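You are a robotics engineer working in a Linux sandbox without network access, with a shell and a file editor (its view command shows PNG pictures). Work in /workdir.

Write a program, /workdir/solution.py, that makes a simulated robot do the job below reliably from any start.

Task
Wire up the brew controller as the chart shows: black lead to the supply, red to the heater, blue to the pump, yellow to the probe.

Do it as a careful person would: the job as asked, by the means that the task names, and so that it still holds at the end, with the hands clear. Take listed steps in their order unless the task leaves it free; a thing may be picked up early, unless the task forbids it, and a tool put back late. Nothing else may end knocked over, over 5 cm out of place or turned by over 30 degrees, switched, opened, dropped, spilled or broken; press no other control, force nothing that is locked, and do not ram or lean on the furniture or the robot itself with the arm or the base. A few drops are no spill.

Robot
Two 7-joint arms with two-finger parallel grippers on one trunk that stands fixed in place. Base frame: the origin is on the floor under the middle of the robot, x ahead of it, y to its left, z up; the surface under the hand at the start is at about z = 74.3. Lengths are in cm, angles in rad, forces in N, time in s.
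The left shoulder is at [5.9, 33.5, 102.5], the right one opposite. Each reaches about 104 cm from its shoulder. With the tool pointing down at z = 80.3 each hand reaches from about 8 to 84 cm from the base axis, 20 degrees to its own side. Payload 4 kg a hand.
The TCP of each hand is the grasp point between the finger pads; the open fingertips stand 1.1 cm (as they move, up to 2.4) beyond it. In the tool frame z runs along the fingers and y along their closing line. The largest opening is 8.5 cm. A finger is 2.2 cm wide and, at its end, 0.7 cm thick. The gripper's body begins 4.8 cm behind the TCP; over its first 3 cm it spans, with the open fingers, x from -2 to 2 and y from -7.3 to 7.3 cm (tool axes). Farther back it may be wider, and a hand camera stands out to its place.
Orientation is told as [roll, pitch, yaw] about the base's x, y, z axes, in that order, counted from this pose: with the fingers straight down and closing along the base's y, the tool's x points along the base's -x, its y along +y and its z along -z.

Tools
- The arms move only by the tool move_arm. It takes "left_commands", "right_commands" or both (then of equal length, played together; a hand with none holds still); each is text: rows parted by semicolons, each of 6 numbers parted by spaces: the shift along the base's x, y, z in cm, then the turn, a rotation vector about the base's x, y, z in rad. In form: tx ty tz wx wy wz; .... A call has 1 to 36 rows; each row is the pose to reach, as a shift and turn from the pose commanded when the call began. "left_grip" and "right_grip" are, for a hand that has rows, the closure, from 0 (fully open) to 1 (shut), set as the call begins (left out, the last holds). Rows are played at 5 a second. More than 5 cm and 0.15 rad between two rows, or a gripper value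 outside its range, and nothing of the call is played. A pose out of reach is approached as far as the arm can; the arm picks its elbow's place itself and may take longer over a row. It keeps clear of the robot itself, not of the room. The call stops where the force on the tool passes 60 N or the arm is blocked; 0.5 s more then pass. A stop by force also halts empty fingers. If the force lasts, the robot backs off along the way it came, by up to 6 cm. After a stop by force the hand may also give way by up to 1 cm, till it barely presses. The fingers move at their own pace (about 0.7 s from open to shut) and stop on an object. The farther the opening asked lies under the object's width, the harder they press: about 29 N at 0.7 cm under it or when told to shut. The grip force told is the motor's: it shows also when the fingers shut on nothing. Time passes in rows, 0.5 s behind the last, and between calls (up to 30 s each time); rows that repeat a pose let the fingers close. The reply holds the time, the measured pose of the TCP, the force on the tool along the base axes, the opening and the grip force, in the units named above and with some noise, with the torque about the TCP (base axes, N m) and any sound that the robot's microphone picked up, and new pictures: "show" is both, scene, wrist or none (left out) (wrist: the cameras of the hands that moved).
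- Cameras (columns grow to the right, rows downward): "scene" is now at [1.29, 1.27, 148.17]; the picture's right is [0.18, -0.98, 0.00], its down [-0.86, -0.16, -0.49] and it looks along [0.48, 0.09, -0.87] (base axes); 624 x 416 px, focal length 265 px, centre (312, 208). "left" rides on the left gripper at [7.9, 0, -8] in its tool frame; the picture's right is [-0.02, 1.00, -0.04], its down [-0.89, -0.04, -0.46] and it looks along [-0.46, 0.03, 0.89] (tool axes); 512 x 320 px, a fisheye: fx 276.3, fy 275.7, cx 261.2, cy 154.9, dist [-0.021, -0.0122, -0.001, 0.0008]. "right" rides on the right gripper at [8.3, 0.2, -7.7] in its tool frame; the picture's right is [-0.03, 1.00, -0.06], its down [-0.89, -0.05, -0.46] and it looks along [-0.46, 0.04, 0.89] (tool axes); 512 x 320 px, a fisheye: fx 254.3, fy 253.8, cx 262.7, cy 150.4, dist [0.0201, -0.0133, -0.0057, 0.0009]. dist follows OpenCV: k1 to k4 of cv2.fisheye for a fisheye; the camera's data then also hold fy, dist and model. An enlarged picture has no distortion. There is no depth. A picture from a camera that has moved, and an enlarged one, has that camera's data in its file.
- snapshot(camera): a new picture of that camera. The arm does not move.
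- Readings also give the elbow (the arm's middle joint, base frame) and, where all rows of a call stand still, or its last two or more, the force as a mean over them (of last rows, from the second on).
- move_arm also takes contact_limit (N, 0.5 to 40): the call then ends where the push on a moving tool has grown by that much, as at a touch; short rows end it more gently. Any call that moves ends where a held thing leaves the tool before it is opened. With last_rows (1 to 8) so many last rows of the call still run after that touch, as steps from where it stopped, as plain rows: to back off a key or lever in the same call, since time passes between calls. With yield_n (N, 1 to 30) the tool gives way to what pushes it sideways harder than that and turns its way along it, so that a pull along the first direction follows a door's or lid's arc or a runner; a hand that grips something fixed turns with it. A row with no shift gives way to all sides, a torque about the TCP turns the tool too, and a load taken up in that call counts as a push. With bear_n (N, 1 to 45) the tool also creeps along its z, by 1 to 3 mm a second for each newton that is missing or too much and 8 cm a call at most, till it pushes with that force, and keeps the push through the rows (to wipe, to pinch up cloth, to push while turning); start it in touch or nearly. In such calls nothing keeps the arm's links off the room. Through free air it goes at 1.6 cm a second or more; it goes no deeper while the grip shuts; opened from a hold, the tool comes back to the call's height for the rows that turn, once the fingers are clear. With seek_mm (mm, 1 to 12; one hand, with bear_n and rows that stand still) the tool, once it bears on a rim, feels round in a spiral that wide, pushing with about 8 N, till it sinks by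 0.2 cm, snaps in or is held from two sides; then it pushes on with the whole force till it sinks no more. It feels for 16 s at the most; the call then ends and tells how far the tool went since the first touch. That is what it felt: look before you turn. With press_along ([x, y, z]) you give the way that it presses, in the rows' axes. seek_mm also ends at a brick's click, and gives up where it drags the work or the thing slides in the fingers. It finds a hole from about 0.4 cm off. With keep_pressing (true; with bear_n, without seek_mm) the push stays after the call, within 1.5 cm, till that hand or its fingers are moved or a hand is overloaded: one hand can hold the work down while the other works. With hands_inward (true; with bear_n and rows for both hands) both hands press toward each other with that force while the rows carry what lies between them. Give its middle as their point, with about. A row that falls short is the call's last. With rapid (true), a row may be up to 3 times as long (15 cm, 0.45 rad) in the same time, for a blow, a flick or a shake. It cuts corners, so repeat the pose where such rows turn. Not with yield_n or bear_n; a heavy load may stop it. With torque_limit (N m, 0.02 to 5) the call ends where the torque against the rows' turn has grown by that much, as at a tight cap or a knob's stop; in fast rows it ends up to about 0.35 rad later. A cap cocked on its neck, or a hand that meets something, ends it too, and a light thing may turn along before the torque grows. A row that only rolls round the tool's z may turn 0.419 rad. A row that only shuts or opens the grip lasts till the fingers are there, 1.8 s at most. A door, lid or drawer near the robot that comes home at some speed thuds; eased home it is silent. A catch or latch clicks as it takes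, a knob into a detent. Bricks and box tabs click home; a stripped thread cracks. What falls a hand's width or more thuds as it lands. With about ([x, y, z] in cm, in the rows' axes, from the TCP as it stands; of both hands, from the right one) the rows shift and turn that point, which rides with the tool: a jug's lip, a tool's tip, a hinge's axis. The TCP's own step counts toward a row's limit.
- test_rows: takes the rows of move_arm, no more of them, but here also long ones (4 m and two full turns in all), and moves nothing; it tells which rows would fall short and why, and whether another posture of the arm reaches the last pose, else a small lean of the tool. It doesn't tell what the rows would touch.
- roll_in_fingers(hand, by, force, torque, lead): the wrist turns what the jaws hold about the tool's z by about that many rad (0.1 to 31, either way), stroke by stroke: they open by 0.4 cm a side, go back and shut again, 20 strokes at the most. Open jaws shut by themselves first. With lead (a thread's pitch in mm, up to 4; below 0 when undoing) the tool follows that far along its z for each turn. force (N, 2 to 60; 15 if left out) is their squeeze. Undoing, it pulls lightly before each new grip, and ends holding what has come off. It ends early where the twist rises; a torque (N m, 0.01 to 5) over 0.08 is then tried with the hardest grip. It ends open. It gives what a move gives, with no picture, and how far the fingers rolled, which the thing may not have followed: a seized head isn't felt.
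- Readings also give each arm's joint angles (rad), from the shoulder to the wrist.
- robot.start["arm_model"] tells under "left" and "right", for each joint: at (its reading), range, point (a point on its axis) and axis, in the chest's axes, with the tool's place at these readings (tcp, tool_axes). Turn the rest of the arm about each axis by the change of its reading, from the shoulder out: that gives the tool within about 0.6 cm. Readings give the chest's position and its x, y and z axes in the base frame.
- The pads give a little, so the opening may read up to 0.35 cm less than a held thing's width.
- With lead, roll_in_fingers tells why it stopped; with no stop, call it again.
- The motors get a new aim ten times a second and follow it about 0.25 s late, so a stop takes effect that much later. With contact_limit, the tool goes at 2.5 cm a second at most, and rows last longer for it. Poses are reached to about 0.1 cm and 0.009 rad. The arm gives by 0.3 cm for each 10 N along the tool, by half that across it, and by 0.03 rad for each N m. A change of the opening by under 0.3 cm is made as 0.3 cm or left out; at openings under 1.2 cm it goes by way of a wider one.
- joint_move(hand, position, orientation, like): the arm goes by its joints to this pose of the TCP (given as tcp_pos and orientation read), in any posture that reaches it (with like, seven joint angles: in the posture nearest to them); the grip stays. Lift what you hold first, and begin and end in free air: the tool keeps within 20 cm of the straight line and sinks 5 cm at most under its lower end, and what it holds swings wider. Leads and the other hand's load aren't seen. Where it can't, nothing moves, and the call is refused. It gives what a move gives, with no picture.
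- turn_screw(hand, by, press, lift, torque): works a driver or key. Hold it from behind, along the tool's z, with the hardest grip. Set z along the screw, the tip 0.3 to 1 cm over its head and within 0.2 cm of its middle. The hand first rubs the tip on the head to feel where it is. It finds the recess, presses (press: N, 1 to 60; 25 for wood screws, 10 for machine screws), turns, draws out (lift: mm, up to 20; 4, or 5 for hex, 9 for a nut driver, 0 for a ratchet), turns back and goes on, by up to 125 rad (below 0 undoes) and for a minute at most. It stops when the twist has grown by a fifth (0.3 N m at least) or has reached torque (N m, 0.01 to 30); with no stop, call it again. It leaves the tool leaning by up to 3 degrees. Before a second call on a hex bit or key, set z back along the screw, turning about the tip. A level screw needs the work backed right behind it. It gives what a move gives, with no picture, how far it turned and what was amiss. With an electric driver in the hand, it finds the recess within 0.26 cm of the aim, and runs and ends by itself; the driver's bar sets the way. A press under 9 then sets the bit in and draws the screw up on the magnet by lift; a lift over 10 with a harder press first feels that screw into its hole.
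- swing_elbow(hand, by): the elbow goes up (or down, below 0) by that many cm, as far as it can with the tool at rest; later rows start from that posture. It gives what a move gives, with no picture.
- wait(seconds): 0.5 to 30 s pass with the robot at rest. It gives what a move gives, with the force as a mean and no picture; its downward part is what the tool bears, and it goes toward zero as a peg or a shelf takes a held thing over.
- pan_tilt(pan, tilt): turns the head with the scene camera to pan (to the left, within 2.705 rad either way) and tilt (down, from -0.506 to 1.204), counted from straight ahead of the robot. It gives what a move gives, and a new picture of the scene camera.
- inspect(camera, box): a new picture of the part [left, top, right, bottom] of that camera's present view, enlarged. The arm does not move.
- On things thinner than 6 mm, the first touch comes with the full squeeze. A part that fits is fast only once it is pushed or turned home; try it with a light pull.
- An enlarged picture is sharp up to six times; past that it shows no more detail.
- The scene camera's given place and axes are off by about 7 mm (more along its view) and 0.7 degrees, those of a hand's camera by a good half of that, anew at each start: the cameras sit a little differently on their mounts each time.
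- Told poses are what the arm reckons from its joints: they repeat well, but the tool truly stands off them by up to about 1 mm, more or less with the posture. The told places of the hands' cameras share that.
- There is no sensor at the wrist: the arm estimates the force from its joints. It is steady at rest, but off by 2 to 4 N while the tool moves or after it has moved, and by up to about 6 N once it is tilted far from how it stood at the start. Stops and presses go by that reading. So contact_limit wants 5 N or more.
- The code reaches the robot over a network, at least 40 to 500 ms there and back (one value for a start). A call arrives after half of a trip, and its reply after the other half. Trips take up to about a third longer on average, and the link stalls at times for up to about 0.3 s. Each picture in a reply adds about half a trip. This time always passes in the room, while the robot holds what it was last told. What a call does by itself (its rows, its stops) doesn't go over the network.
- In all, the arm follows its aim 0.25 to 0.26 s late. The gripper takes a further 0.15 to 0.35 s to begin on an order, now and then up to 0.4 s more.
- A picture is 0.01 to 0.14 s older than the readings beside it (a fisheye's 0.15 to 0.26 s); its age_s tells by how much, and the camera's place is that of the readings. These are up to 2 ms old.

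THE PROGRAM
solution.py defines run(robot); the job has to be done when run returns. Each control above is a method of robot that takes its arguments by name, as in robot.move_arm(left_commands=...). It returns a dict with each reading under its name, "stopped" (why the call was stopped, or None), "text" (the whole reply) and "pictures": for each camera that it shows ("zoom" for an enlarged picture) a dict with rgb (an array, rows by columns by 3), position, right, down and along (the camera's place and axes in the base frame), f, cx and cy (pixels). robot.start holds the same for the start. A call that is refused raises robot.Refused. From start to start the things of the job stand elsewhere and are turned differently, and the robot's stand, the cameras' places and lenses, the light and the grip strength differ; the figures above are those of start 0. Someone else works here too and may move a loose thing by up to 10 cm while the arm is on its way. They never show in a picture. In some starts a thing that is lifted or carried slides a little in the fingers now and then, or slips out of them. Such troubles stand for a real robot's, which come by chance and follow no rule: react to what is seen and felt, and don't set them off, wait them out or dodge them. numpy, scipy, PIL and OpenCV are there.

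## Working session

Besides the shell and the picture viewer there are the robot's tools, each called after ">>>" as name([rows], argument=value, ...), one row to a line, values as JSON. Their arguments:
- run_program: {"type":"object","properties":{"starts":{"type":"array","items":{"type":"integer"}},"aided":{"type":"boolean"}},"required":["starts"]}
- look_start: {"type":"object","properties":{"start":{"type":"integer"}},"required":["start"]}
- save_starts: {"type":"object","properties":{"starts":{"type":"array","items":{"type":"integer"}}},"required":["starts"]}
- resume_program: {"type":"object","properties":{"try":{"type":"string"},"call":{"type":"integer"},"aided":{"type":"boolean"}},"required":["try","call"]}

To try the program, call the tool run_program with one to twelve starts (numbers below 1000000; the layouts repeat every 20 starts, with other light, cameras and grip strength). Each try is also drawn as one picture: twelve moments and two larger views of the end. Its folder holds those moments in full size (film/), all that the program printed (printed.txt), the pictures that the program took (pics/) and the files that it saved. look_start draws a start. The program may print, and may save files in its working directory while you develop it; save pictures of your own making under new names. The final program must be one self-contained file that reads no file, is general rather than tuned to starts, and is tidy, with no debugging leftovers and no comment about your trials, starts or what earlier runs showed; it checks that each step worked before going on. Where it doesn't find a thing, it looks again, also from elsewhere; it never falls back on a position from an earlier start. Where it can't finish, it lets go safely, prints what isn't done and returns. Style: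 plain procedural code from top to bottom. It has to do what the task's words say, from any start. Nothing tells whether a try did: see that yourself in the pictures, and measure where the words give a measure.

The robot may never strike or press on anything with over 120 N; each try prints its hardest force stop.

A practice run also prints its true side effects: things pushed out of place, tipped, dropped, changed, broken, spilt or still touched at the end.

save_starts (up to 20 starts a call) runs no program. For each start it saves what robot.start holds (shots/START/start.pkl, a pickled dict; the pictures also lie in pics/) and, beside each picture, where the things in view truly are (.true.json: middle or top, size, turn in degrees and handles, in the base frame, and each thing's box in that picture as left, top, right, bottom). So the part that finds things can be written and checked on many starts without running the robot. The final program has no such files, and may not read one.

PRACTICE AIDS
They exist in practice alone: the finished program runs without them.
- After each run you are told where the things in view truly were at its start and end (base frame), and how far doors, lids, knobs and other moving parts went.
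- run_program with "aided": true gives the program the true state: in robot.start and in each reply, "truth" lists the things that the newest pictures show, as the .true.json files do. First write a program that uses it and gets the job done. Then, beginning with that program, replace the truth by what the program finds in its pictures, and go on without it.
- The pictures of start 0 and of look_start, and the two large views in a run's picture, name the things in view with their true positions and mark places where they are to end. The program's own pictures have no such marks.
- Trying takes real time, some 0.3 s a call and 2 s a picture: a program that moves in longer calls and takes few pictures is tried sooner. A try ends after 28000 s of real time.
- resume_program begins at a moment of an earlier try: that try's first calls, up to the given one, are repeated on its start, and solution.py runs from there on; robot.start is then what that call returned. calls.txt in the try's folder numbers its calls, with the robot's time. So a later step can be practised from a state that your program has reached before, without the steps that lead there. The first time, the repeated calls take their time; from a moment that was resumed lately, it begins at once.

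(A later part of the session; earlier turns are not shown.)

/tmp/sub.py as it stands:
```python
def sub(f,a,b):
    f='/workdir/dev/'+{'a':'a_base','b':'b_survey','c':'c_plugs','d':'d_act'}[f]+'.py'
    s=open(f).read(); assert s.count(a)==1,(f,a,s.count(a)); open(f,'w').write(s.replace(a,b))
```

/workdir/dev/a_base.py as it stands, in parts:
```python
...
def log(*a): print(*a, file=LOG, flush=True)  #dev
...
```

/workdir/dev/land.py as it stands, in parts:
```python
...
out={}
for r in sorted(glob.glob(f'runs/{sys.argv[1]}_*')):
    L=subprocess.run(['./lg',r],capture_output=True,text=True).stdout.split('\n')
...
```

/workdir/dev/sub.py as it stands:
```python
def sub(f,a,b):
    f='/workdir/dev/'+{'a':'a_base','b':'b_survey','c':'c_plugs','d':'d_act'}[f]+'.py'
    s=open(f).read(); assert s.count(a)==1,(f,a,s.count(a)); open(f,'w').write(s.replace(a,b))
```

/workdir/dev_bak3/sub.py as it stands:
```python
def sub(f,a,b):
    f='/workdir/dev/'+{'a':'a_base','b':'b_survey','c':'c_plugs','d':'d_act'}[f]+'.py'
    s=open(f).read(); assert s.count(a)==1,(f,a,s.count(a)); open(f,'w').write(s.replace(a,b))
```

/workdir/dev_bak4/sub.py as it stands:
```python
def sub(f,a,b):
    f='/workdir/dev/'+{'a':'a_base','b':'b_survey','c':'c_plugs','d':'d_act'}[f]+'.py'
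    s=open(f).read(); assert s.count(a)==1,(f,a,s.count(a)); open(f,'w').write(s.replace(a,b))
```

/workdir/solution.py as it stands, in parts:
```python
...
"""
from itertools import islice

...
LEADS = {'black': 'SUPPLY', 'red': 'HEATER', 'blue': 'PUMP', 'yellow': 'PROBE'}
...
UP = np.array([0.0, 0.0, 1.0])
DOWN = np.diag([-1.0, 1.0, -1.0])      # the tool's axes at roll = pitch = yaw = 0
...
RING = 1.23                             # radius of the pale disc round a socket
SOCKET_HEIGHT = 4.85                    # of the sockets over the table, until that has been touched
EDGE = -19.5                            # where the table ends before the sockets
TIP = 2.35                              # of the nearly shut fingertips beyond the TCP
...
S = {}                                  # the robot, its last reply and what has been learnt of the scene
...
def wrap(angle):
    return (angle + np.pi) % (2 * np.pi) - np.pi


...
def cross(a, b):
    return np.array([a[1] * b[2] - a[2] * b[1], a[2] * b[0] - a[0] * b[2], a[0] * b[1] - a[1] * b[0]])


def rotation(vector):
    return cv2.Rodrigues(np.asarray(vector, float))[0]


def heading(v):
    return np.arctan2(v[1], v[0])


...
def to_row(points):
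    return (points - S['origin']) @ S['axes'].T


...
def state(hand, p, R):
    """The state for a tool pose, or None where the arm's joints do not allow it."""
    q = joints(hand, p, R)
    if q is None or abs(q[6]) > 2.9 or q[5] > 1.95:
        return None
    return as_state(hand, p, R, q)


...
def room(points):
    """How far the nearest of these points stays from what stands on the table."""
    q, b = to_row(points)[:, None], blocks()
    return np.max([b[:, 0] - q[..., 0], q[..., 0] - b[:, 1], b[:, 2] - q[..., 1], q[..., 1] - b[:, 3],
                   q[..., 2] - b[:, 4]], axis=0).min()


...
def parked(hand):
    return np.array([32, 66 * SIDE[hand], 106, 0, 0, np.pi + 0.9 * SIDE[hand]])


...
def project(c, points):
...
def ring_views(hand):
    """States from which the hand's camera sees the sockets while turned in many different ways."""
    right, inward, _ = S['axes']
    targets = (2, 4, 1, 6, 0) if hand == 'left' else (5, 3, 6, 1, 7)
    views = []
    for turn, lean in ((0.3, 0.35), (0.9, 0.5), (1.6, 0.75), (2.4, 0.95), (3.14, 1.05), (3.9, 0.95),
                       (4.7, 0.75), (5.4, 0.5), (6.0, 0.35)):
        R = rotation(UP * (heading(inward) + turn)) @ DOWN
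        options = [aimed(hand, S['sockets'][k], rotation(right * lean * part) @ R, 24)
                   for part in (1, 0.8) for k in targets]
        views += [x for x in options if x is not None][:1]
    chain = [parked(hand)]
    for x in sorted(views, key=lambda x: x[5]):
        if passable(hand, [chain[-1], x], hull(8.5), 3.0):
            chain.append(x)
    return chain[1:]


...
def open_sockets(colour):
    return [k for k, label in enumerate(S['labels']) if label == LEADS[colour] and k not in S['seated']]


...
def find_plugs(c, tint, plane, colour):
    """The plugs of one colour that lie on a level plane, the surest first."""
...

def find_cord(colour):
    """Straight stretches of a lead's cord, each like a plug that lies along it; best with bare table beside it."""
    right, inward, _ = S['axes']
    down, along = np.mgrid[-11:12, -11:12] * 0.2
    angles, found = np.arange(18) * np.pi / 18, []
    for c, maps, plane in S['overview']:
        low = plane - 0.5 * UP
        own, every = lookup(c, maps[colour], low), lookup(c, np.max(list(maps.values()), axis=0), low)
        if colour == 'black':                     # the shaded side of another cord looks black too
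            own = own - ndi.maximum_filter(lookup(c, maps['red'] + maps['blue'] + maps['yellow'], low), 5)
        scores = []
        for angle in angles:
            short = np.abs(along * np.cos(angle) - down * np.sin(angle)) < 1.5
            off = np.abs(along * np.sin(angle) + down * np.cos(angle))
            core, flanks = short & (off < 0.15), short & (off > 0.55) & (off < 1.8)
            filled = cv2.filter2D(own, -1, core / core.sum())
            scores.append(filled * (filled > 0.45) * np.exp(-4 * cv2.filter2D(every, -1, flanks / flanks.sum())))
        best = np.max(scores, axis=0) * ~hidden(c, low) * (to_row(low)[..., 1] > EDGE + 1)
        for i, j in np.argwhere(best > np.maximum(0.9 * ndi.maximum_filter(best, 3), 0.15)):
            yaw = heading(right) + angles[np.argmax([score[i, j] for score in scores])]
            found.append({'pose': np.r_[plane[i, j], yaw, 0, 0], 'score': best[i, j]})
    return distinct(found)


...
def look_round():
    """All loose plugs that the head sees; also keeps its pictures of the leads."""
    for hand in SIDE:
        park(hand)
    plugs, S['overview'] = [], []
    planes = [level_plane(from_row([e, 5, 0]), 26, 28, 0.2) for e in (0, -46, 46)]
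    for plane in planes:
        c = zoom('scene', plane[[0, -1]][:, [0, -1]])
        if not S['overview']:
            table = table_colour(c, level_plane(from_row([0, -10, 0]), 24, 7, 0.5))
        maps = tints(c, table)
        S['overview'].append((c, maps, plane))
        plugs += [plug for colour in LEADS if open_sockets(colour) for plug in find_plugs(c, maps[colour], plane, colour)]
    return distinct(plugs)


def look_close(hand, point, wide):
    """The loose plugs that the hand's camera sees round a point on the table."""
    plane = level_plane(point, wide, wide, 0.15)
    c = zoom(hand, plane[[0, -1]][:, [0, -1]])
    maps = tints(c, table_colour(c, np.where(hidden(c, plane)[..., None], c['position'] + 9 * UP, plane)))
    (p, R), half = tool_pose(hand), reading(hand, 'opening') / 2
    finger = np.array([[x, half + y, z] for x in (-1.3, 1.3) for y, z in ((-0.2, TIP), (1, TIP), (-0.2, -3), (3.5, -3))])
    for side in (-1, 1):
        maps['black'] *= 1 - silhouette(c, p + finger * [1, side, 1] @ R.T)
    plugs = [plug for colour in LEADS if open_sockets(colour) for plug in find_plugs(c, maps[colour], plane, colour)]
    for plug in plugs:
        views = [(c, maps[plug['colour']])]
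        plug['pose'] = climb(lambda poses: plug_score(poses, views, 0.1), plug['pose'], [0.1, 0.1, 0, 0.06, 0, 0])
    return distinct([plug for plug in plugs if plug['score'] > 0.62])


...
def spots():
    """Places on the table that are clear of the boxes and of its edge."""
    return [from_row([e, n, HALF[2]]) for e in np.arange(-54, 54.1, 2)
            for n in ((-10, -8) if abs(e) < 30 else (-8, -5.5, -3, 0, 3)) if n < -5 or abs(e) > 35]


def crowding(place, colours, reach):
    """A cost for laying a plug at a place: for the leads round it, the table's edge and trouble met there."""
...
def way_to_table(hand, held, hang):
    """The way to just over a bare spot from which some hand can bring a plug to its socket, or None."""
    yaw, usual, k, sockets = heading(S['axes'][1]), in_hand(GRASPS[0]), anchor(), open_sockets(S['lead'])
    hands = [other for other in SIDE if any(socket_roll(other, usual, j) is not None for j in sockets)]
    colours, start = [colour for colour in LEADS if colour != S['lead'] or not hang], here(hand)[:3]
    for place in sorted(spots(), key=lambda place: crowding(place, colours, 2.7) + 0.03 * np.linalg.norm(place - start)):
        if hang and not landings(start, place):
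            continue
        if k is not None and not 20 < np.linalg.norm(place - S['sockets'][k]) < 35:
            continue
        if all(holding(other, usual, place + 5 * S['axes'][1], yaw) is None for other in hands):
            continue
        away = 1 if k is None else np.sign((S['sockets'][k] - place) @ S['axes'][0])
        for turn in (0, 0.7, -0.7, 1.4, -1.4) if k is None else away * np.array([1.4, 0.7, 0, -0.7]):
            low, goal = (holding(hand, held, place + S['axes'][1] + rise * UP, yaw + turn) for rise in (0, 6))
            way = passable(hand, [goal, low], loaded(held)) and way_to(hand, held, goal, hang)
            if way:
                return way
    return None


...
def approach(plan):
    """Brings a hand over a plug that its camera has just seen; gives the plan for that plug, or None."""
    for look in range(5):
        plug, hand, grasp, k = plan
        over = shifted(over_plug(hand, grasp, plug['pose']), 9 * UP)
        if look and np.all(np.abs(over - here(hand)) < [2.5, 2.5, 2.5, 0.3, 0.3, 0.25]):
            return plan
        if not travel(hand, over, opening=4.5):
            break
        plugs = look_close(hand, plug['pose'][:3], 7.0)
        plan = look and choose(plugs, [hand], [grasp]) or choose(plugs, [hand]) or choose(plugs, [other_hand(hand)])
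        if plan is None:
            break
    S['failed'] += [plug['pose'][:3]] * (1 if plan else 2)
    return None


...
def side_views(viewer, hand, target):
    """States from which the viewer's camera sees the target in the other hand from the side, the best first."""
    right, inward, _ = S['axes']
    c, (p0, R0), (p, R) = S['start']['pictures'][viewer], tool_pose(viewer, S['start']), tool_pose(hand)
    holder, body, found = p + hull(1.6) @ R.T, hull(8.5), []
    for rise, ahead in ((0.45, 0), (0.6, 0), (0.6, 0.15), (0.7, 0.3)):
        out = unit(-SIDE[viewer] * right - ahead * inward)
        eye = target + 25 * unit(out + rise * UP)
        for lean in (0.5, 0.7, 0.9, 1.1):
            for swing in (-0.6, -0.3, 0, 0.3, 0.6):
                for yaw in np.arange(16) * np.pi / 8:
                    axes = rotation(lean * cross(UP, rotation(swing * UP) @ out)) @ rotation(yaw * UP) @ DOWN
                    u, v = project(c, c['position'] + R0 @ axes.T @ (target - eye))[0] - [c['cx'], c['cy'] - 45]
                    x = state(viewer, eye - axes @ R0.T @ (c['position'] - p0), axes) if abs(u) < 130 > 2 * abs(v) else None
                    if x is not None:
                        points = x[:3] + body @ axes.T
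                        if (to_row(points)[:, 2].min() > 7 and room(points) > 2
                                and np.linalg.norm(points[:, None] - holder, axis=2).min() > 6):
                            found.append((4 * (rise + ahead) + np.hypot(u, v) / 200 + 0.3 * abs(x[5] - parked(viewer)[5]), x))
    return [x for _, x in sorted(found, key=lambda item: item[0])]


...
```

```bash
cd /workdir && python3 - <<'E'
exec(open('dev/sub.py').read())
sub('a', "# of the sockets over the table, until that has been touched", "# of the sockets over the table, roughly; each grasp feels for the table")
sub('a', "EDGE = -19.5                            # where the table ends before the sockets", "EDGE = -19.5                            # of the table, from the boxes' fronts")
sub('c', """        plugs += [plug for colour in LEADS if open_sockets(colour) for plug in find_plugs(c, maps[colour], plane, colour)]
""", """        plugs += loose_plugs(c, maps, plane)
""")
sub('c', """    plugs = [plug for colour in LEADS if open_sockets(colour) for plug in find_plugs(c, maps[colour], plane, colour)]
""", """    plugs = loose_plugs(c, maps, plane)
""")
sub('c', """def find_cord(colour):""", """def loose_plugs(c, maps, plane):
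    return [plug for colour in LEADS if open_sockets(colour) for plug in find_plugs(c, maps[colour], plane, colour)]


def find_cord(colour):""")
sub('c', """    right, inward, _ = S['axes']
    down, along = np.mgrid""", """    down, along = np.mgrid""")
sub('c', "yaw = heading(right) + angles", "yaw = heading(S['axes'][0]) + angles")
sub('c', """    finger = np.array([[x, half + y, z] for x in (-1.3, 1.3) for y, z in ((-0.2, TIP), (1, TIP), (-0.2, -3), (3.5, -3))])
""", """    finger = np.array([[x, half + y, z] for x in (-1.3, 1.3)
                       for y, z in ((-0.2, TIP), (1, TIP), (-0.2, -3), (3.5, -3))])
""")
sub('d', """    for place in sorted(spots(), key=lambda place: crowding(place, colours, 2.7) + 0.03 * np.linalg.norm(place - start)):
""", """    for place in sorted(spots(), key=lambda spot: crowding(spot, colours, 2.7) + 0.03 * np.linalg.norm(spot - start)):
""")
sub('d', """        for lean in (0.5, 0.7, 0.9, 1.1):
            for swing in (-0.6, -0.3, 0, 0.3, 0.6):
                for yaw in np.arange(16) * np.pi / 8:
                    axes = rotation(lean * cross(UP, rotation(swing * UP) @ out)) @ rotation(yaw * UP) @ DOWN
                    u, v = project(c, c['position'] + R0 @ axes.T @ (target - eye))[0] - [c['cx'], c['cy'] - 45]
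                    x = state(viewer, eye - axes @ R0.T @ (c['position'] - p0), axes) if abs(u) < 130 > 2 * abs(v) else None
                    if x is not None:
                        points = x[:3] + body @ axes.T
                        if (to_row(points)[:, 2].min() > 7 and room(points) > 2
                                and np.linalg.norm(points[:, None] - holder, axis=2).min() > 6):
                            found.append((4 * (rise + ahead) + np.hypot(u, v) / 200 + 0.3 * abs(x[5] - parked(viewer)[5]), x))
""", """        for lean, swing, yaw in product((0.5, 0.7, 0.9, 1.1), (-0.6, -0.3, 0, 0.3, 0.6), np.arange(16) * np.pi / 8):
            axes = rotation(lean * cross(UP, rotation(swing * UP) @ out)) @ rotation(yaw * UP) @ DOWN
            u, v = project(c, c['position'] + R0 @ axes.T @ (target - eye))[0] - [c['cx'], c['cy'] - 45]
            x = state(viewer, eye - axes @ R0.T @ (c['position'] - p0), axes) if abs(u) < 130 and abs(v) < 65 else None
            if x is None:
                continue
            points = x[:3] + body @ axes.T
            if (to_row(points)[:, 2].min() > 7 and room(points) > 2
                    and np.linalg.norm(points[:, None] - holder, axis=2).min() > 6):
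                found.append((4 * (rise + ahead) + np.hypot(u, v) / 200 + 0.3 * abs(x[5] - parked(viewer)[5]), x))
""")
sub('a', "from itertools import islice", "from itertools import islice, product")
sub('d', """        plug, hand, grasp, k = plan
        log('  plan', to_row(plug['pose'][:3]), round(wrap(plug['pose'][3] - heading(S['axes'][1])), 2), round(plug['score'], 2), hand, {k: round(v, 2) for k, v in grasp.items()}, k)""", """        plug, hand, grasp, _ = plan
        log('  plan', to_row(plug['pose'][:3]), round(wrap(plug['pose'][3] - heading(S['axes'][1])), 2), round(plug['score'], 2), hand, {k: round(v, 2) for k, v in grasp.items()}, plan[3])""")
E
./build final; awk 'length>120{print FILENAME": "FNR": "length": "$0}' solution.py; grep -n "log(\|keep(\|mark(\|pickle\|truth\|dbg" solution.py; cp -r dev dev_bak5; cp solution.py final_v1.py.txt
```

```text
1430 solution.py
605:    own = np.log(cv2.GaussianBlur(c['rgb'].astype(np.float32), (0, 0), 0.8) + 8)
606:    r, g, b = np.moveaxis(own - np.log(table + 8).astype(np.float32), 2, 0)
607:    cool, warm_table = own[..., 2] - own[..., 0], float(np.log((table[0] + 8) / (table[2] + 8)))
807:    shade = cv2.GaussianBlur(np.log(lookup(c, c['rgb'], plane) + 20), (0, 0), 1)
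```

>>> run_program(starts=[500,501,502,503,504,505,506,507,508,509], aided=false)

```text
start 500: the program ran to its end; ended at 902 s after 367 calls; force stops 0; side effects: none; picture: runs/035_start500/film.png
truly, at the start (base frame, cm): black lead middle [74.0, -19.9, 74.6]; black plug middle [60.1, -20.9, 75.1], turned -69.0 degrees; black plug middle [62.5, -24.0, 75.1], turned -93.0 degrees; red lead middle [39.8, 42.9, 74.6]; red plug middle [49.9, 52.9, 75.1], turned -49.0 degrees; red plug middle [50.4, 48.3, 75.1], turned -43.0 degrees; blue lead middle [52.6, 31.0, 74.6]; blue plug middle [43.3, 26.8, 75.1], turned -96.0 degrees; blue plug middle [45.8, 21.2, 75.1], turned -99.0 degrees; yellow lead middle [63.3, -40.9, 74.6]; yellow plug middle [73.9, -30.5, 75.1], turned -58.0 degrees; yellow plug middle [75.6, -38.3, 75.1], turned -54.0 degrees
truly, at the end (base frame, cm): black lead middle [46.6, 15.2, 76.7]; black plug middle [58.0, 9.1, 79.2], turned 101.0 degrees; black plug middle [53.7, 27.4, 79.2], turned -54.0 degrees; red lead middle [46.6, 8.5, 77.3]; red plug middle [60.4, -0.8, 79.1], turned -78.0 degrees; red plug middle [55.4, 20.5, 79.2], turned -76.0 degrees; blue lead middle [52.5, 0.9, 77.2]; blue plug middle [56.9, 13.9, 79.1], turned 104.0 degrees; blue plug middle [62.1, -7.6, 79.2], turned 104.0 degrees; yellow lead middle [51.4, -7.4, 77.1]; yellow plug middle [63.9, -14.3, 79.2], turned -77.0 degrees; yellow plug middle [59.5, 4.1, 79.2], turned -77.0 degrees

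start 501: the program ran to its end; ended at 769 s after 302 calls; force stops 0; side effects: none; picture: runs/035_start501/film.png
truly, at the start (base frame, cm): black lead middle [48.9, -42.3, 74.9]; black plug middle [41.8, -30.3, 75.4], turned -129.0 degrees; black plug middle [37.4, -37.1, 75.4], turned -106.0 degrees; red lead middle [57.6, 16.5, 74.9]; red plug middle [71.3, 16.9, 75.4], turned -86.0 degrees; red plug middle [69.1, 11.3, 75.4], turned -87.0 degrees; blue lead middle [65.0, 9.1, 75.1]; blue plug middle [55.3, 10.5, 75.4], turned -121.0 degrees; blue plug middle [51.6, 10.6, 75.4], turned -142.0 degrees; yellow lead middle [52.3, -67.2, 74.9]; yellow plug middle [63.3, -57.2, 75.4], turned -55.0 degrees; yellow plug middle [66.0, -69.9, 75.4], turned -82.0 degrees; wiring chart middle [86.9, -24.9, 99.1], turned -100.0 degrees
truly, at the end (base frame, cm): black lead middle [49.5, -3.9, 78.3]; black plug middle [56.7, -15.7, 79.4], turned 79.0 degrees; black plug middle [60.3, 2.9, 79.4], turned -100.0 degrees; red lead middle [47.7, -12.7, 77.5]; red plug middle [59.0, -4.1, 79.4], turned -100.0 degrees; red plug middle [54.8, -25.5, 79.4], turned -93.0 degrees; blue lead middle [46.9, -19.7, 77.6]; blue plug middle [57.6, -10.8, 79.4], turned 81.0 degrees; blue plug middle [53.7, -32.4, 79.4], turned 79.0 degrees; yellow lead middle [44.0, -28.0, 77.2]; yellow plug middle [52.6, -39.4, 79.4], turned -101.0 degrees; yellow plug middle [56.0, -20.7, 79.4], turned -101.0 degrees

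start 502: the program ran to its end; ended at 745 s after 306 calls; force stops 0; side effects: none; picture: runs/035_start502/film.png
truly, at the start (base frame, cm): black lead middle [57.4, -39.4, 73.6]; black plug middle [46.0, -33.9, 74.0], turned -99.0 degrees; black plug middle [43.9, -38.1, 74.0], turned -97.0 degrees; red lead middle [64.8, 34.4, 73.6]; red plug middle [78.5, 35.8, 74.0], turned -89.0 degrees; red plug middle [76.9, 32.8, 74.0], turned -77.0 degrees; blue lead middle [59.5, 18.9, 73.6]; blue plug middle [48.4, 19.9, 74.0], turned -107.0 degrees; blue plug middle [49.7, 9.0, 74.0], turned -74.0 degrees; yellow lead middle [50.4, -53.9, 73.6]; yellow plug middle [62.9, -47.0, 74.0], turned -69.0 degrees; yellow plug middle [63.1, -53.1, 74.0], turned -65.0 degrees; wiring chart middle [84.6, -7.8, 97.1], turned -90.0 degrees
truly, at the end (base frame, cm): black lead middle [44.1, 4.6, 75.8]; black plug middle [54.2, -5.3, 78.0], turned 88.0 degrees; black plug middle [54.3, 13.6, 78.1], turned -59.0 degrees; red lead middle [44.7, -4.4, 75.5]; red plug middle [54.2, -15.4, 78.1], turned -91.0 degrees; red plug middle [54.3, 6.4, 78.1], turned -89.0 degrees; blue lead middle [44.6, -12.2, 76.1]; blue plug middle [54.2, -0.4, 78.1], turned 91.0 degrees; blue plug middle [54.4, -22.3, 78.0], turned 89.0 degrees; yellow lead middle [44.1, -19.9, 75.7]; yellow plug middle [54.6, -29.4, 78.1], turned -91.0 degrees; yellow plug middle [54.5, -10.4, 78.1], turned -89.0 degrees

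start 503: the program ran to its end; ended at 839 s after 310 calls; force stops 0; side effects: none; picture: runs/035_start503/film.png
truly, at the start (base frame, cm): black lead middle [59.6, -39.5, 74.1]; black plug middle [50.4, -31.2, 74.6], turned -97.0 degrees; black plug middle [46.1, -37.4, 74.6], turned -91.0 degrees; red lead middle [63.1, 35.7, 74.2]; red plug middle [75.7, 41.5, 74.6], turned -74.0 degrees; red plug middle [75.6, 36.6, 74.6], turned -71.0 degrees; blue lead middle [58.2, 27.2, 74.2]; blue plug middle [46.6, 22.1, 74.6], turned -53.0 degrees; blue plug middle [48.2, 17.7, 74.6], turned -55.0 degrees; yellow lead middle [39.7, -45.1, 73.5]; yellow plug middle [53.5, -44.9, 74.6], turned -111.0 degrees; yellow plug middle [50.1, -55.4, 74.6], turned -113.0 degrees; wiring chart middle [87.6, -2.8, 97.7], turned -89.0 degrees
truly, at the end (base frame, cm): black lead middle [47.7, 8.2, 76.2]; black plug middle [57.2, -0.9, 78.7], turned 90.0 degrees; black plug middle [56.8, 18.0, 78.7], turned 91.0 degrees; red lead middle [46.2, 1.4, 76.5]; red plug middle [57.4, -11.0, 78.7], turned -90.0 degrees; red plug middle [57.0, 10.9, 78.6], turned -89.0 degrees; blue lead middle [47.5, -7.2, 76.5]; blue plug middle [57.1, 4.0, 78.7], turned 92.0 degrees; blue plug middle [57.7, -18.0, 78.6], turned 91.0 degrees; yellow lead middle [47.3, -15.7, 76.4]; yellow plug middle [58.0, -25.0, 78.7], turned -89.0 degrees; yellow plug middle [57.5, -6.0, 78.7], turned -88.0 degrees

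start 504: the program ran to its end; ended at 776 s after 309 calls; force stops 0; side effects: none; picture: runs/035_start504/film.png
truly, at the start (base frame, cm): black lead middle [63.0, -30.1, 73.6]; black plug middle [49.7, -29.0, 74.1], turned -79.0 degrees; black plug middle [51.0, -36.9, 74.1], turned -67.0 degrees; red lead middle [62.3, 48.3, 73.6]; red plug middle [76.9, 47.4, 74.1], turned -103.0 degrees; red plug middle [71.7, 39.6, 74.1], turned -111.0 degrees; blue lead middle [61.6, 28.0, 73.6]; blue plug middle [48.9, 28.9, 74.1], turned -96.0 degrees; blue plug middle [51.4, 18.1, 74.1], turned -74.0 degrees; yellow lead middle [52.7, -47.8, 73.6]; yellow plug middle [65.1, -44.9, 74.1], turned -90.0 degrees; yellow plug middle [66.5, -49.5, 74.1], turned -103.0 degrees
truly, at the end (base frame, cm): black lead middle [47.1, 9.0, 75.6]; black plug middle [56.1, 19.6, 78.2], turned 97.0 degrees; black plug middle [58.1, 0.8, 78.2], turned 96.0 degrees; red lead middle [48.5, 0.3, 75.9]; red plug middle [59.2, -9.4, 78.2], turned -85.0 degrees; red plug middle [56.9, 12.5, 78.2], turned -83.0 degrees; blue lead middle [48.1, -6.1, 76.3]; blue plug middle [57.5, 5.8, 78.2], turned 97.0 degrees; blue plug middle [60.0, -16.2, 78.3], turned 96.0 degrees; yellow lead middle [49.5, -14.9, 75.9]; yellow plug middle [60.9, -23.1, 78.2], turned -85.0 degrees; yellow plug middle [58.8, -4.3, 78.2], turned -84.0 degrees

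start 505: the program ran to its end; ended at 886 s after 319 calls; force stops 0; side effects: none; picture: runs/035_start505/film.png
truly, at the start (base frame, cm): black lead middle [85.3, -28.8, 74.3]; black plug middle [71.3, -25.6, 74.8], turned -75.0 degrees; black plug middle [74.1, -35.4, 74.8], turned -63.0 degrees; red lead middle [56.9, 51.9, 74.4]; red plug middle [63.8, 42.3, 74.9], turned -150.0 degrees; red plug middle [67.5, 43.7, 74.8], turned -153.0 degrees; blue lead middle [65.8, 34.6, 74.4]; blue plug middle [50.8, 36.6, 74.8], turned -78.0 degrees; blue plug middle [57.8, 23.9, 74.8], turned -76.0 degrees; yellow lead middle [73.9, -47.0, 74.4]; yellow plug middle [87.9, -44.8, 74.8], turned -85.0 degrees; yellow plug middle [86.2, -48.9, 74.8], turned -81.0 degrees
truly, at the end (base frame, cm): black lead middle [55.0, 12.4, 76.1]; black plug middle [65.4, 2.9, 79.0], turned 93.0 degrees; black plug middle [63.8, 21.8, 78.8], turned 95.0 degrees; red lead middle [56.8, 2.5, 76.1]; red plug middle [64.4, 14.7, 79.0], turned -84.0 degrees; red plug middle [66.3, -7.3, 79.0], turned -85.0 degrees; blue lead middle [56.5, -3.8, 76.9]; blue plug middle [66.9, -14.1, 79.0], turned -87.0 degrees; blue plug middle [65.0, 8.0, 79.0], turned 96.0 degrees; yellow lead middle [56.3, -12.3, 76.8]; yellow plug middle [67.7, -21.1, 79.0], turned -86.0 degrees; yellow plug middle [66.0, -2.2, 78.9], turned -85.0 degrees

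start 506: the program ran to its end; ended at 739 s after 299 calls; force stops 0; side effects: none; picture: runs/035_start506/film.png
truly, at the start (base frame, cm): black lead middle [53.2, -29.7, 74.5]; black plug middle [44.7, -18.3, 75.0], turned -129.0 degrees; black plug middle [39.1, -31.2, 75.0], turned -85.0 degrees; red lead middle [58.4, 35.6, 74.5]; red plug middle [70.1, 40.6, 75.0], turned -60.0 degrees; red plug middle [71.6, 30.0, 75.0], turned -106.0 degrees; blue lead middle [70.4, 22.0, 74.5]; blue plug middle [59.8, 24.3, 75.0], turned -121.0 degrees; blue plug middle [57.2, 20.0, 75.0], turned -121.0 degrees; yellow lead middle [50.7, -41.5, 74.5]; yellow plug middle [62.4, -40.8, 75.0], turned -122.0 degrees; yellow plug middle [63.5, -49.3, 75.0], turned -122.0 degrees
truly, at the end (base frame, cm): black lead middle [52.3, 10.9, 77.1]; black plug middle [60.0, -0.8, 78.9], turned 77.0 degrees; black plug middle [64.1, 17.8, 78.9], turned -101.0 degrees; red lead middle [51.0, 2.2, 76.6]; red plug middle [58.0, -10.2, 78.8], turned -102.0 degrees; red plug middle [62.6, 10.7, 78.9], turned -100.0 degrees; blue lead middle [49.3, -4.8, 77.1]; blue plug middle [61.0, 3.9, 78.9], turned 79.0 degrees; blue plug middle [56.8, -17.4, 78.9], turned 78.0 degrees; yellow lead middle [47.2, -13.0, 76.6]; yellow plug middle [55.5, -24.3, 78.9], turned -102.0 degrees; yellow plug middle [59.2, -5.6, 78.9], turned -102.0 degrees

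start 507: the program ran to its end; ended at 787 s after 304 calls; force stops 0; side effects: none; picture: runs/035_start507/film.png
truly, at the start (base frame, cm): black lead middle [71.6, -32.4, 74.4]; black plug middle [58.7, -32.3, 74.9], turned -79.0 degrees; black plug middle [58.7, -35.1, 74.9], turned -87.0 degrees; red lead middle [57.2, 42.3, 74.4]; red plug middle [66.8, 43.6, 74.9], turned -117.0 degrees; red plug middle [72.1, 38.1, 74.9], turned -100.0 degrees; blue lead middle [78.0, 32.8, 74.4]; blue plug middle [65.1, 28.9, 74.9], turned -67.0 degrees; blue plug middle [68.5, 23.6, 74.9], turned -55.0 degrees; yellow lead middle [49.7, -36.6, 74.4]; yellow plug middle [63.8, -37.5, 74.9], turned -99.0 degrees; yellow plug middle [57.9, -47.9, 74.9], turned -138.0 degrees
truly, at the end (base frame, cm): black lead middle [51.1, 9.1, 76.4]; black plug middle [62.5, 17.2, 78.8], turned 83.0 degrees; black plug middle [59.7, -1.6, 78.9], turned 82.0 degrees; red lead middle [50.4, 0.7, 76.6]; red plug middle [58.4, -11.4, 78.8], turned -98.0 degrees; red plug middle [61.5, 10.0, 78.9], turned -97.0 degrees; blue lead middle [49.5, -6.3, 77.0]; blue plug middle [57.6, -18.4, 78.8], turned -100.0 degrees; blue plug middle [60.4, 3.2, 78.9], turned 83.0 degrees; yellow lead middle [47.8, -14.4, 76.7]; yellow plug middle [56.8, -25.4, 78.9], turned -98.0 degrees; yellow plug middle [59.3, -6.6, 78.8], turned -97.0 degrees

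start 508: the program ran to its end; ended at 928 s after 322 calls; force stops 0; side effects: none; picture: runs/035_start508/film.png
truly, at the start (base frame, cm): black lead middle [65.7, -31.2, 75.1]; black plug middle [59.7, -18.2, 75.6], turned -105.0 degrees; black plug middle [51.9, -32.0, 75.6], turned -86.0 degrees; red lead middle [64.4, 41.8, 75.1]; red plug middle [75.9, 43.8, 75.6], turned -105.0 degrees; red plug middle [78.4, 37.8, 75.6], turned -103.0 degrees; blue lead middle [84.6, 23.2, 75.1]; blue plug middle [73.3, 26.6, 75.6], turned -93.0 degrees; blue plug middle [70.6, 24.1, 75.6], turned -111.0 degrees; yellow lead middle [56.9, -55.3, 75.1]; yellow plug middle [63.1, -43.7, 75.6], turned -50.0 degrees; yellow plug middle [70.9, -50.6, 75.6], turned -58.0 degrees
truly, at the end (base frame, cm): black lead middle [60.0, 8.7, 77.6]; black plug middle [68.1, -2.3, 79.5], turned 84.0 degrees; black plug middle [70.2, 16.7, 79.5], turned -95.0 degrees; red lead middle [58.7, -0.3, 77.1]; red plug middle [67.3, -11.9, 79.5], turned -96.0 degrees; red plug middle [69.4, 9.4, 79.5], turned -94.0 degrees; blue lead middle [58.1, -7.2, 77.3]; blue plug middle [68.6, 2.5, 79.5], turned 85.0 degrees; blue plug middle [66.8, -19.1, 79.5], turned 84.0 degrees; yellow lead middle [56.8, -15.7, 77.3]; yellow plug middle [66.3, -26.2, 79.5], turned -96.0 degrees; yellow plug middle [67.9, -7.1, 79.5], turned -95.0 degrees

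start 509: the program ran to its end; ended at 794 s after 314 calls; force stops 0; side effects: none; picture: runs/035_start509/film.png
truly, at the start (base frame, cm): black lead middle [60.1, -37.8, 73.4]; black plug middle [49.5, -30.7, 73.8], turned -89.0 degrees; black plug middle [46.4, -36.7, 73.8], turned -102.0 degrees; red lead middle [63.0, 35.0, 73.3]; red plug middle [75.8, 35.0, 73.8], turned -94.0 degrees; red plug middle [75.9, 31.3, 73.8], turned -102.0 degrees; blue lead middle [75.0, 25.8, 73.3]; blue plug middle [61.9, 28.7, 73.8], turned -87.0 degrees; blue plug middle [62.2, 23.7, 73.8], turned -87.0 degrees; yellow lead middle [40.2, -45.2, 73.3]; yellow plug middle [52.5, -46.0, 73.8], turned -109.0 degrees; yellow plug middle [53.6, -49.1, 73.8], turned -95.0 degrees
truly, at the end (base frame, cm): black lead middle [53.3, 6.8, 75.3]; black plug middle [65.4, 13.4, 77.8], turned 77.0 degrees; black plug middle [60.6, -5.0, 77.8], turned 75.0 degrees; red lead middle [51.5, -1.7, 75.5]; red plug middle [58.2, -14.6, 77.8], turned -105.0 degrees; red plug middle [63.6, 6.4, 77.8], turned -103.0 degrees; blue lead middle [49.9, -8.3, 76.0]; blue plug middle [56.6, -21.5, 77.8], turned 165.0 degrees; blue plug middle [61.8, -0.2, 77.8], turned 77.0 degrees; yellow lead middle [47.3, -16.4, 75.9]; yellow plug middle [59.6, -9.9, 77.8], turned -173.0 degrees; yellow plug middle [55.1, -28.3, 77.8], turned -105.0 degrees
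```

```bash
cd /workdir && ls runs/035_start509 runs/035_start509/film; for d in runs/035_*; do echo "$d: [$(cat $d/printed.txt)] snaps $(grep -c snap $d/calls.txt) thud $(grep -c thud $d/calls.txt) pop $(grep -c pop $d/calls.txt)"; done; head -c 900 runs/035_start509/calls.txt
```

```text
runs/035_start509:
calls.txt
film
film.png
pics
printed.txt
solution.py

runs/035_start509/film:
00_0s.png
01_27s.png
02_57s.png
03_101s.png
04_137s.png
05_174s.png
06_228s.png
07_288s.png
08_366s.png
09_529s.png
10_673s.png
11_794s.png
runs/035_start500: [] snaps 10 thud 0 pop 0
runs/035_start501: [] snaps 10 thud 0 pop 0
runs/035_start502: [] snaps 10 thud 0 pop 0
runs/035_start503: [] snaps 10 thud 0 pop 0
runs/035_start504: [] snaps 10 thud 0 pop 0
runs/035_start505: [] snaps 10 thud 0 pop 0
runs/035_start506: [] snaps 10 thud 0 pop 0
runs/035_start507: [] snaps 10 thud 0 pop 0
runs/035_start508: [] snaps 10 thud 0 pop 0
runs/035_start509: [] snaps 10 thud 0 pop 0
1 5.3 s move_arm
2 15.7 s joint_move
3 25.4 s joint_move
4 26.7 s pan_tilt
5 27.0 s inspect
6 32.3 s move_arm
7 36.2 s move_arm
8 36.4 s snapshot
9 39.9 s move_arm
10 40.1 s snapshot
11 43.9 s move_arm
12 44.1 s snapshot
13 47.5 s move_arm
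14 47.7 s snapshot
15 51.9 s move_arm
16 52.1 s snapshot
17 56.7 s move_arm
18 59.5 s joint_move
19 65.0 s move_arm
20 65.2 s snapshot
21 69.0 s move_arm
22 69.2 s snapshot
23 73.4 s move_arm
24 73.6 s snapshot
25 77.0 s move_arm
26 77.2 s snapshot
27 81.0 s move_arm
28 81.2 s snapshot
29 86.9 s move_arm
30 92.0 s move_arm
31 93.7 s inspect
32 94.4 s inspect
33 95.0 s inspect
34 95.6 s inspect
35 96.2 s inspect
36 101.2 s move_arm
37 101.4 s inspect
38 103.5 s move_arm
39 105.7 s move_arm
40 108.9 s move_arm
41 110.2 s move_arm
42 111.7 s move_arm
43 116.0 s move_arm
44 120.8 s move_arm
45 127.8 s move_arm
46 134.5 s move_arm
47 136.6 s move_arm
48 144
```

View /workdir/runs/035_start509/film.png

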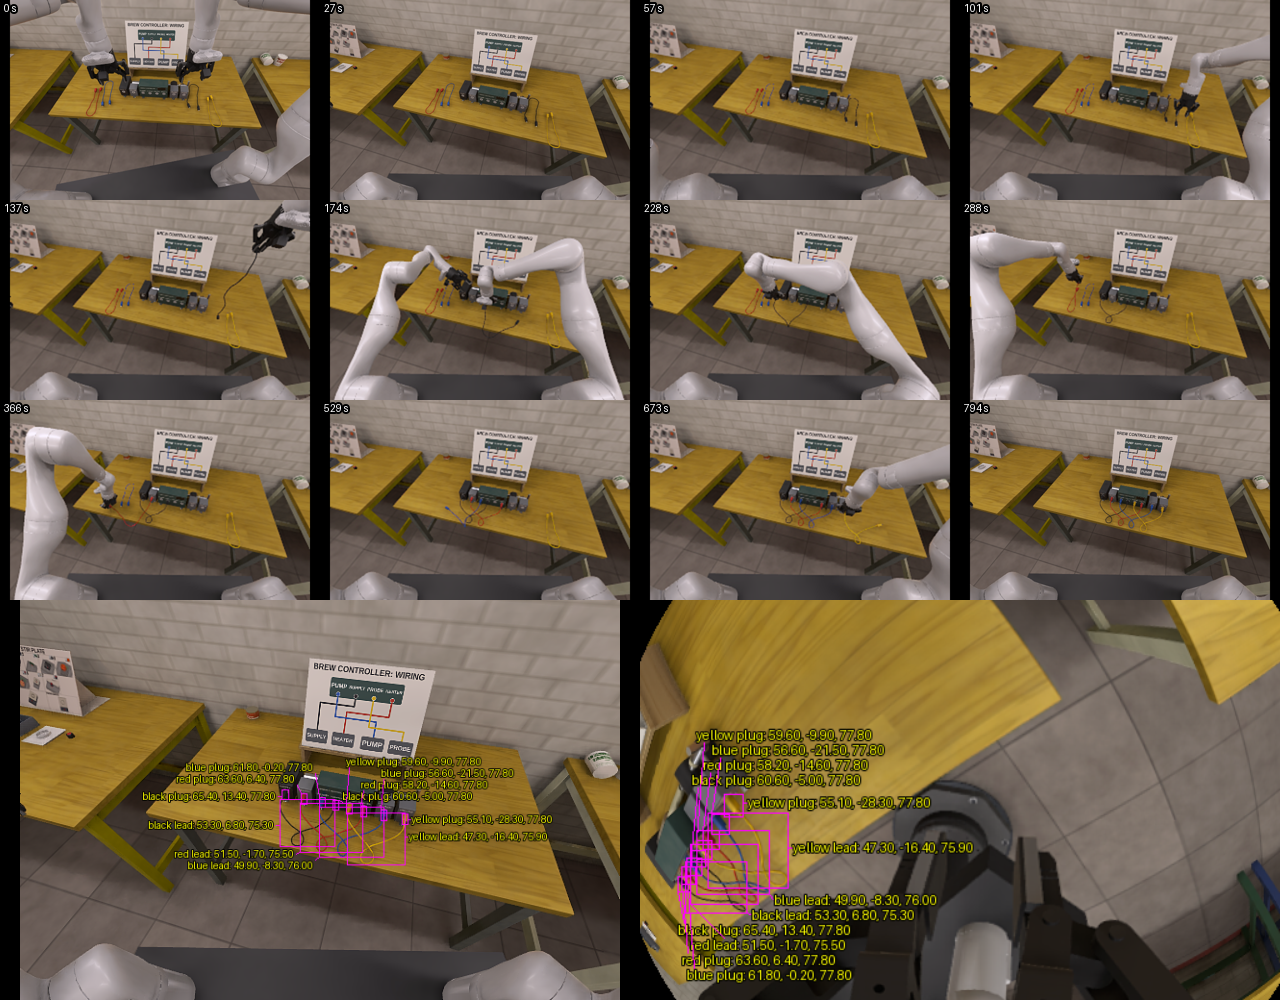

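```bash
cd /workdir && ls runs/035_start509/pics | tail -8; cat > dev/ends.py <<'E'
import sys,glob,cv2,numpy as np
ims=[]
for d in sorted(glob.glob(f'runs/{sys.argv[1]}_*')):
    f=sorted(glob.glob(d+'/pics/*.png'))[-3]
    im=cv2.imread(f); h,w=im.shape[:2]
    im=cv2.resize(im[int(h*.15):int(h*.8), int(w*.08):int(w*.92)],(620,330),interpolation=cv2.INTER_AREA)
    cv2.putText(im,d[-3:],(5,22),0,0.8,(0,0,255),2); ims.append(im)
while len(ims)%3: ims.append(ims[0]*0)
cv2.imwrite(f'view/ends_{sys.argv[1]}.png',np.vstack([np.hstack(ims[i:i+3]) for i in range(0,len(ims),3)]))
E
python3 dev/ends.py 035
```

```text
337_zoom.json
337_zoom.png
358_zoom.json
358_zoom.png
359_zoom.json
359_zoom.png
360_zoom.json
360_zoom.png
```

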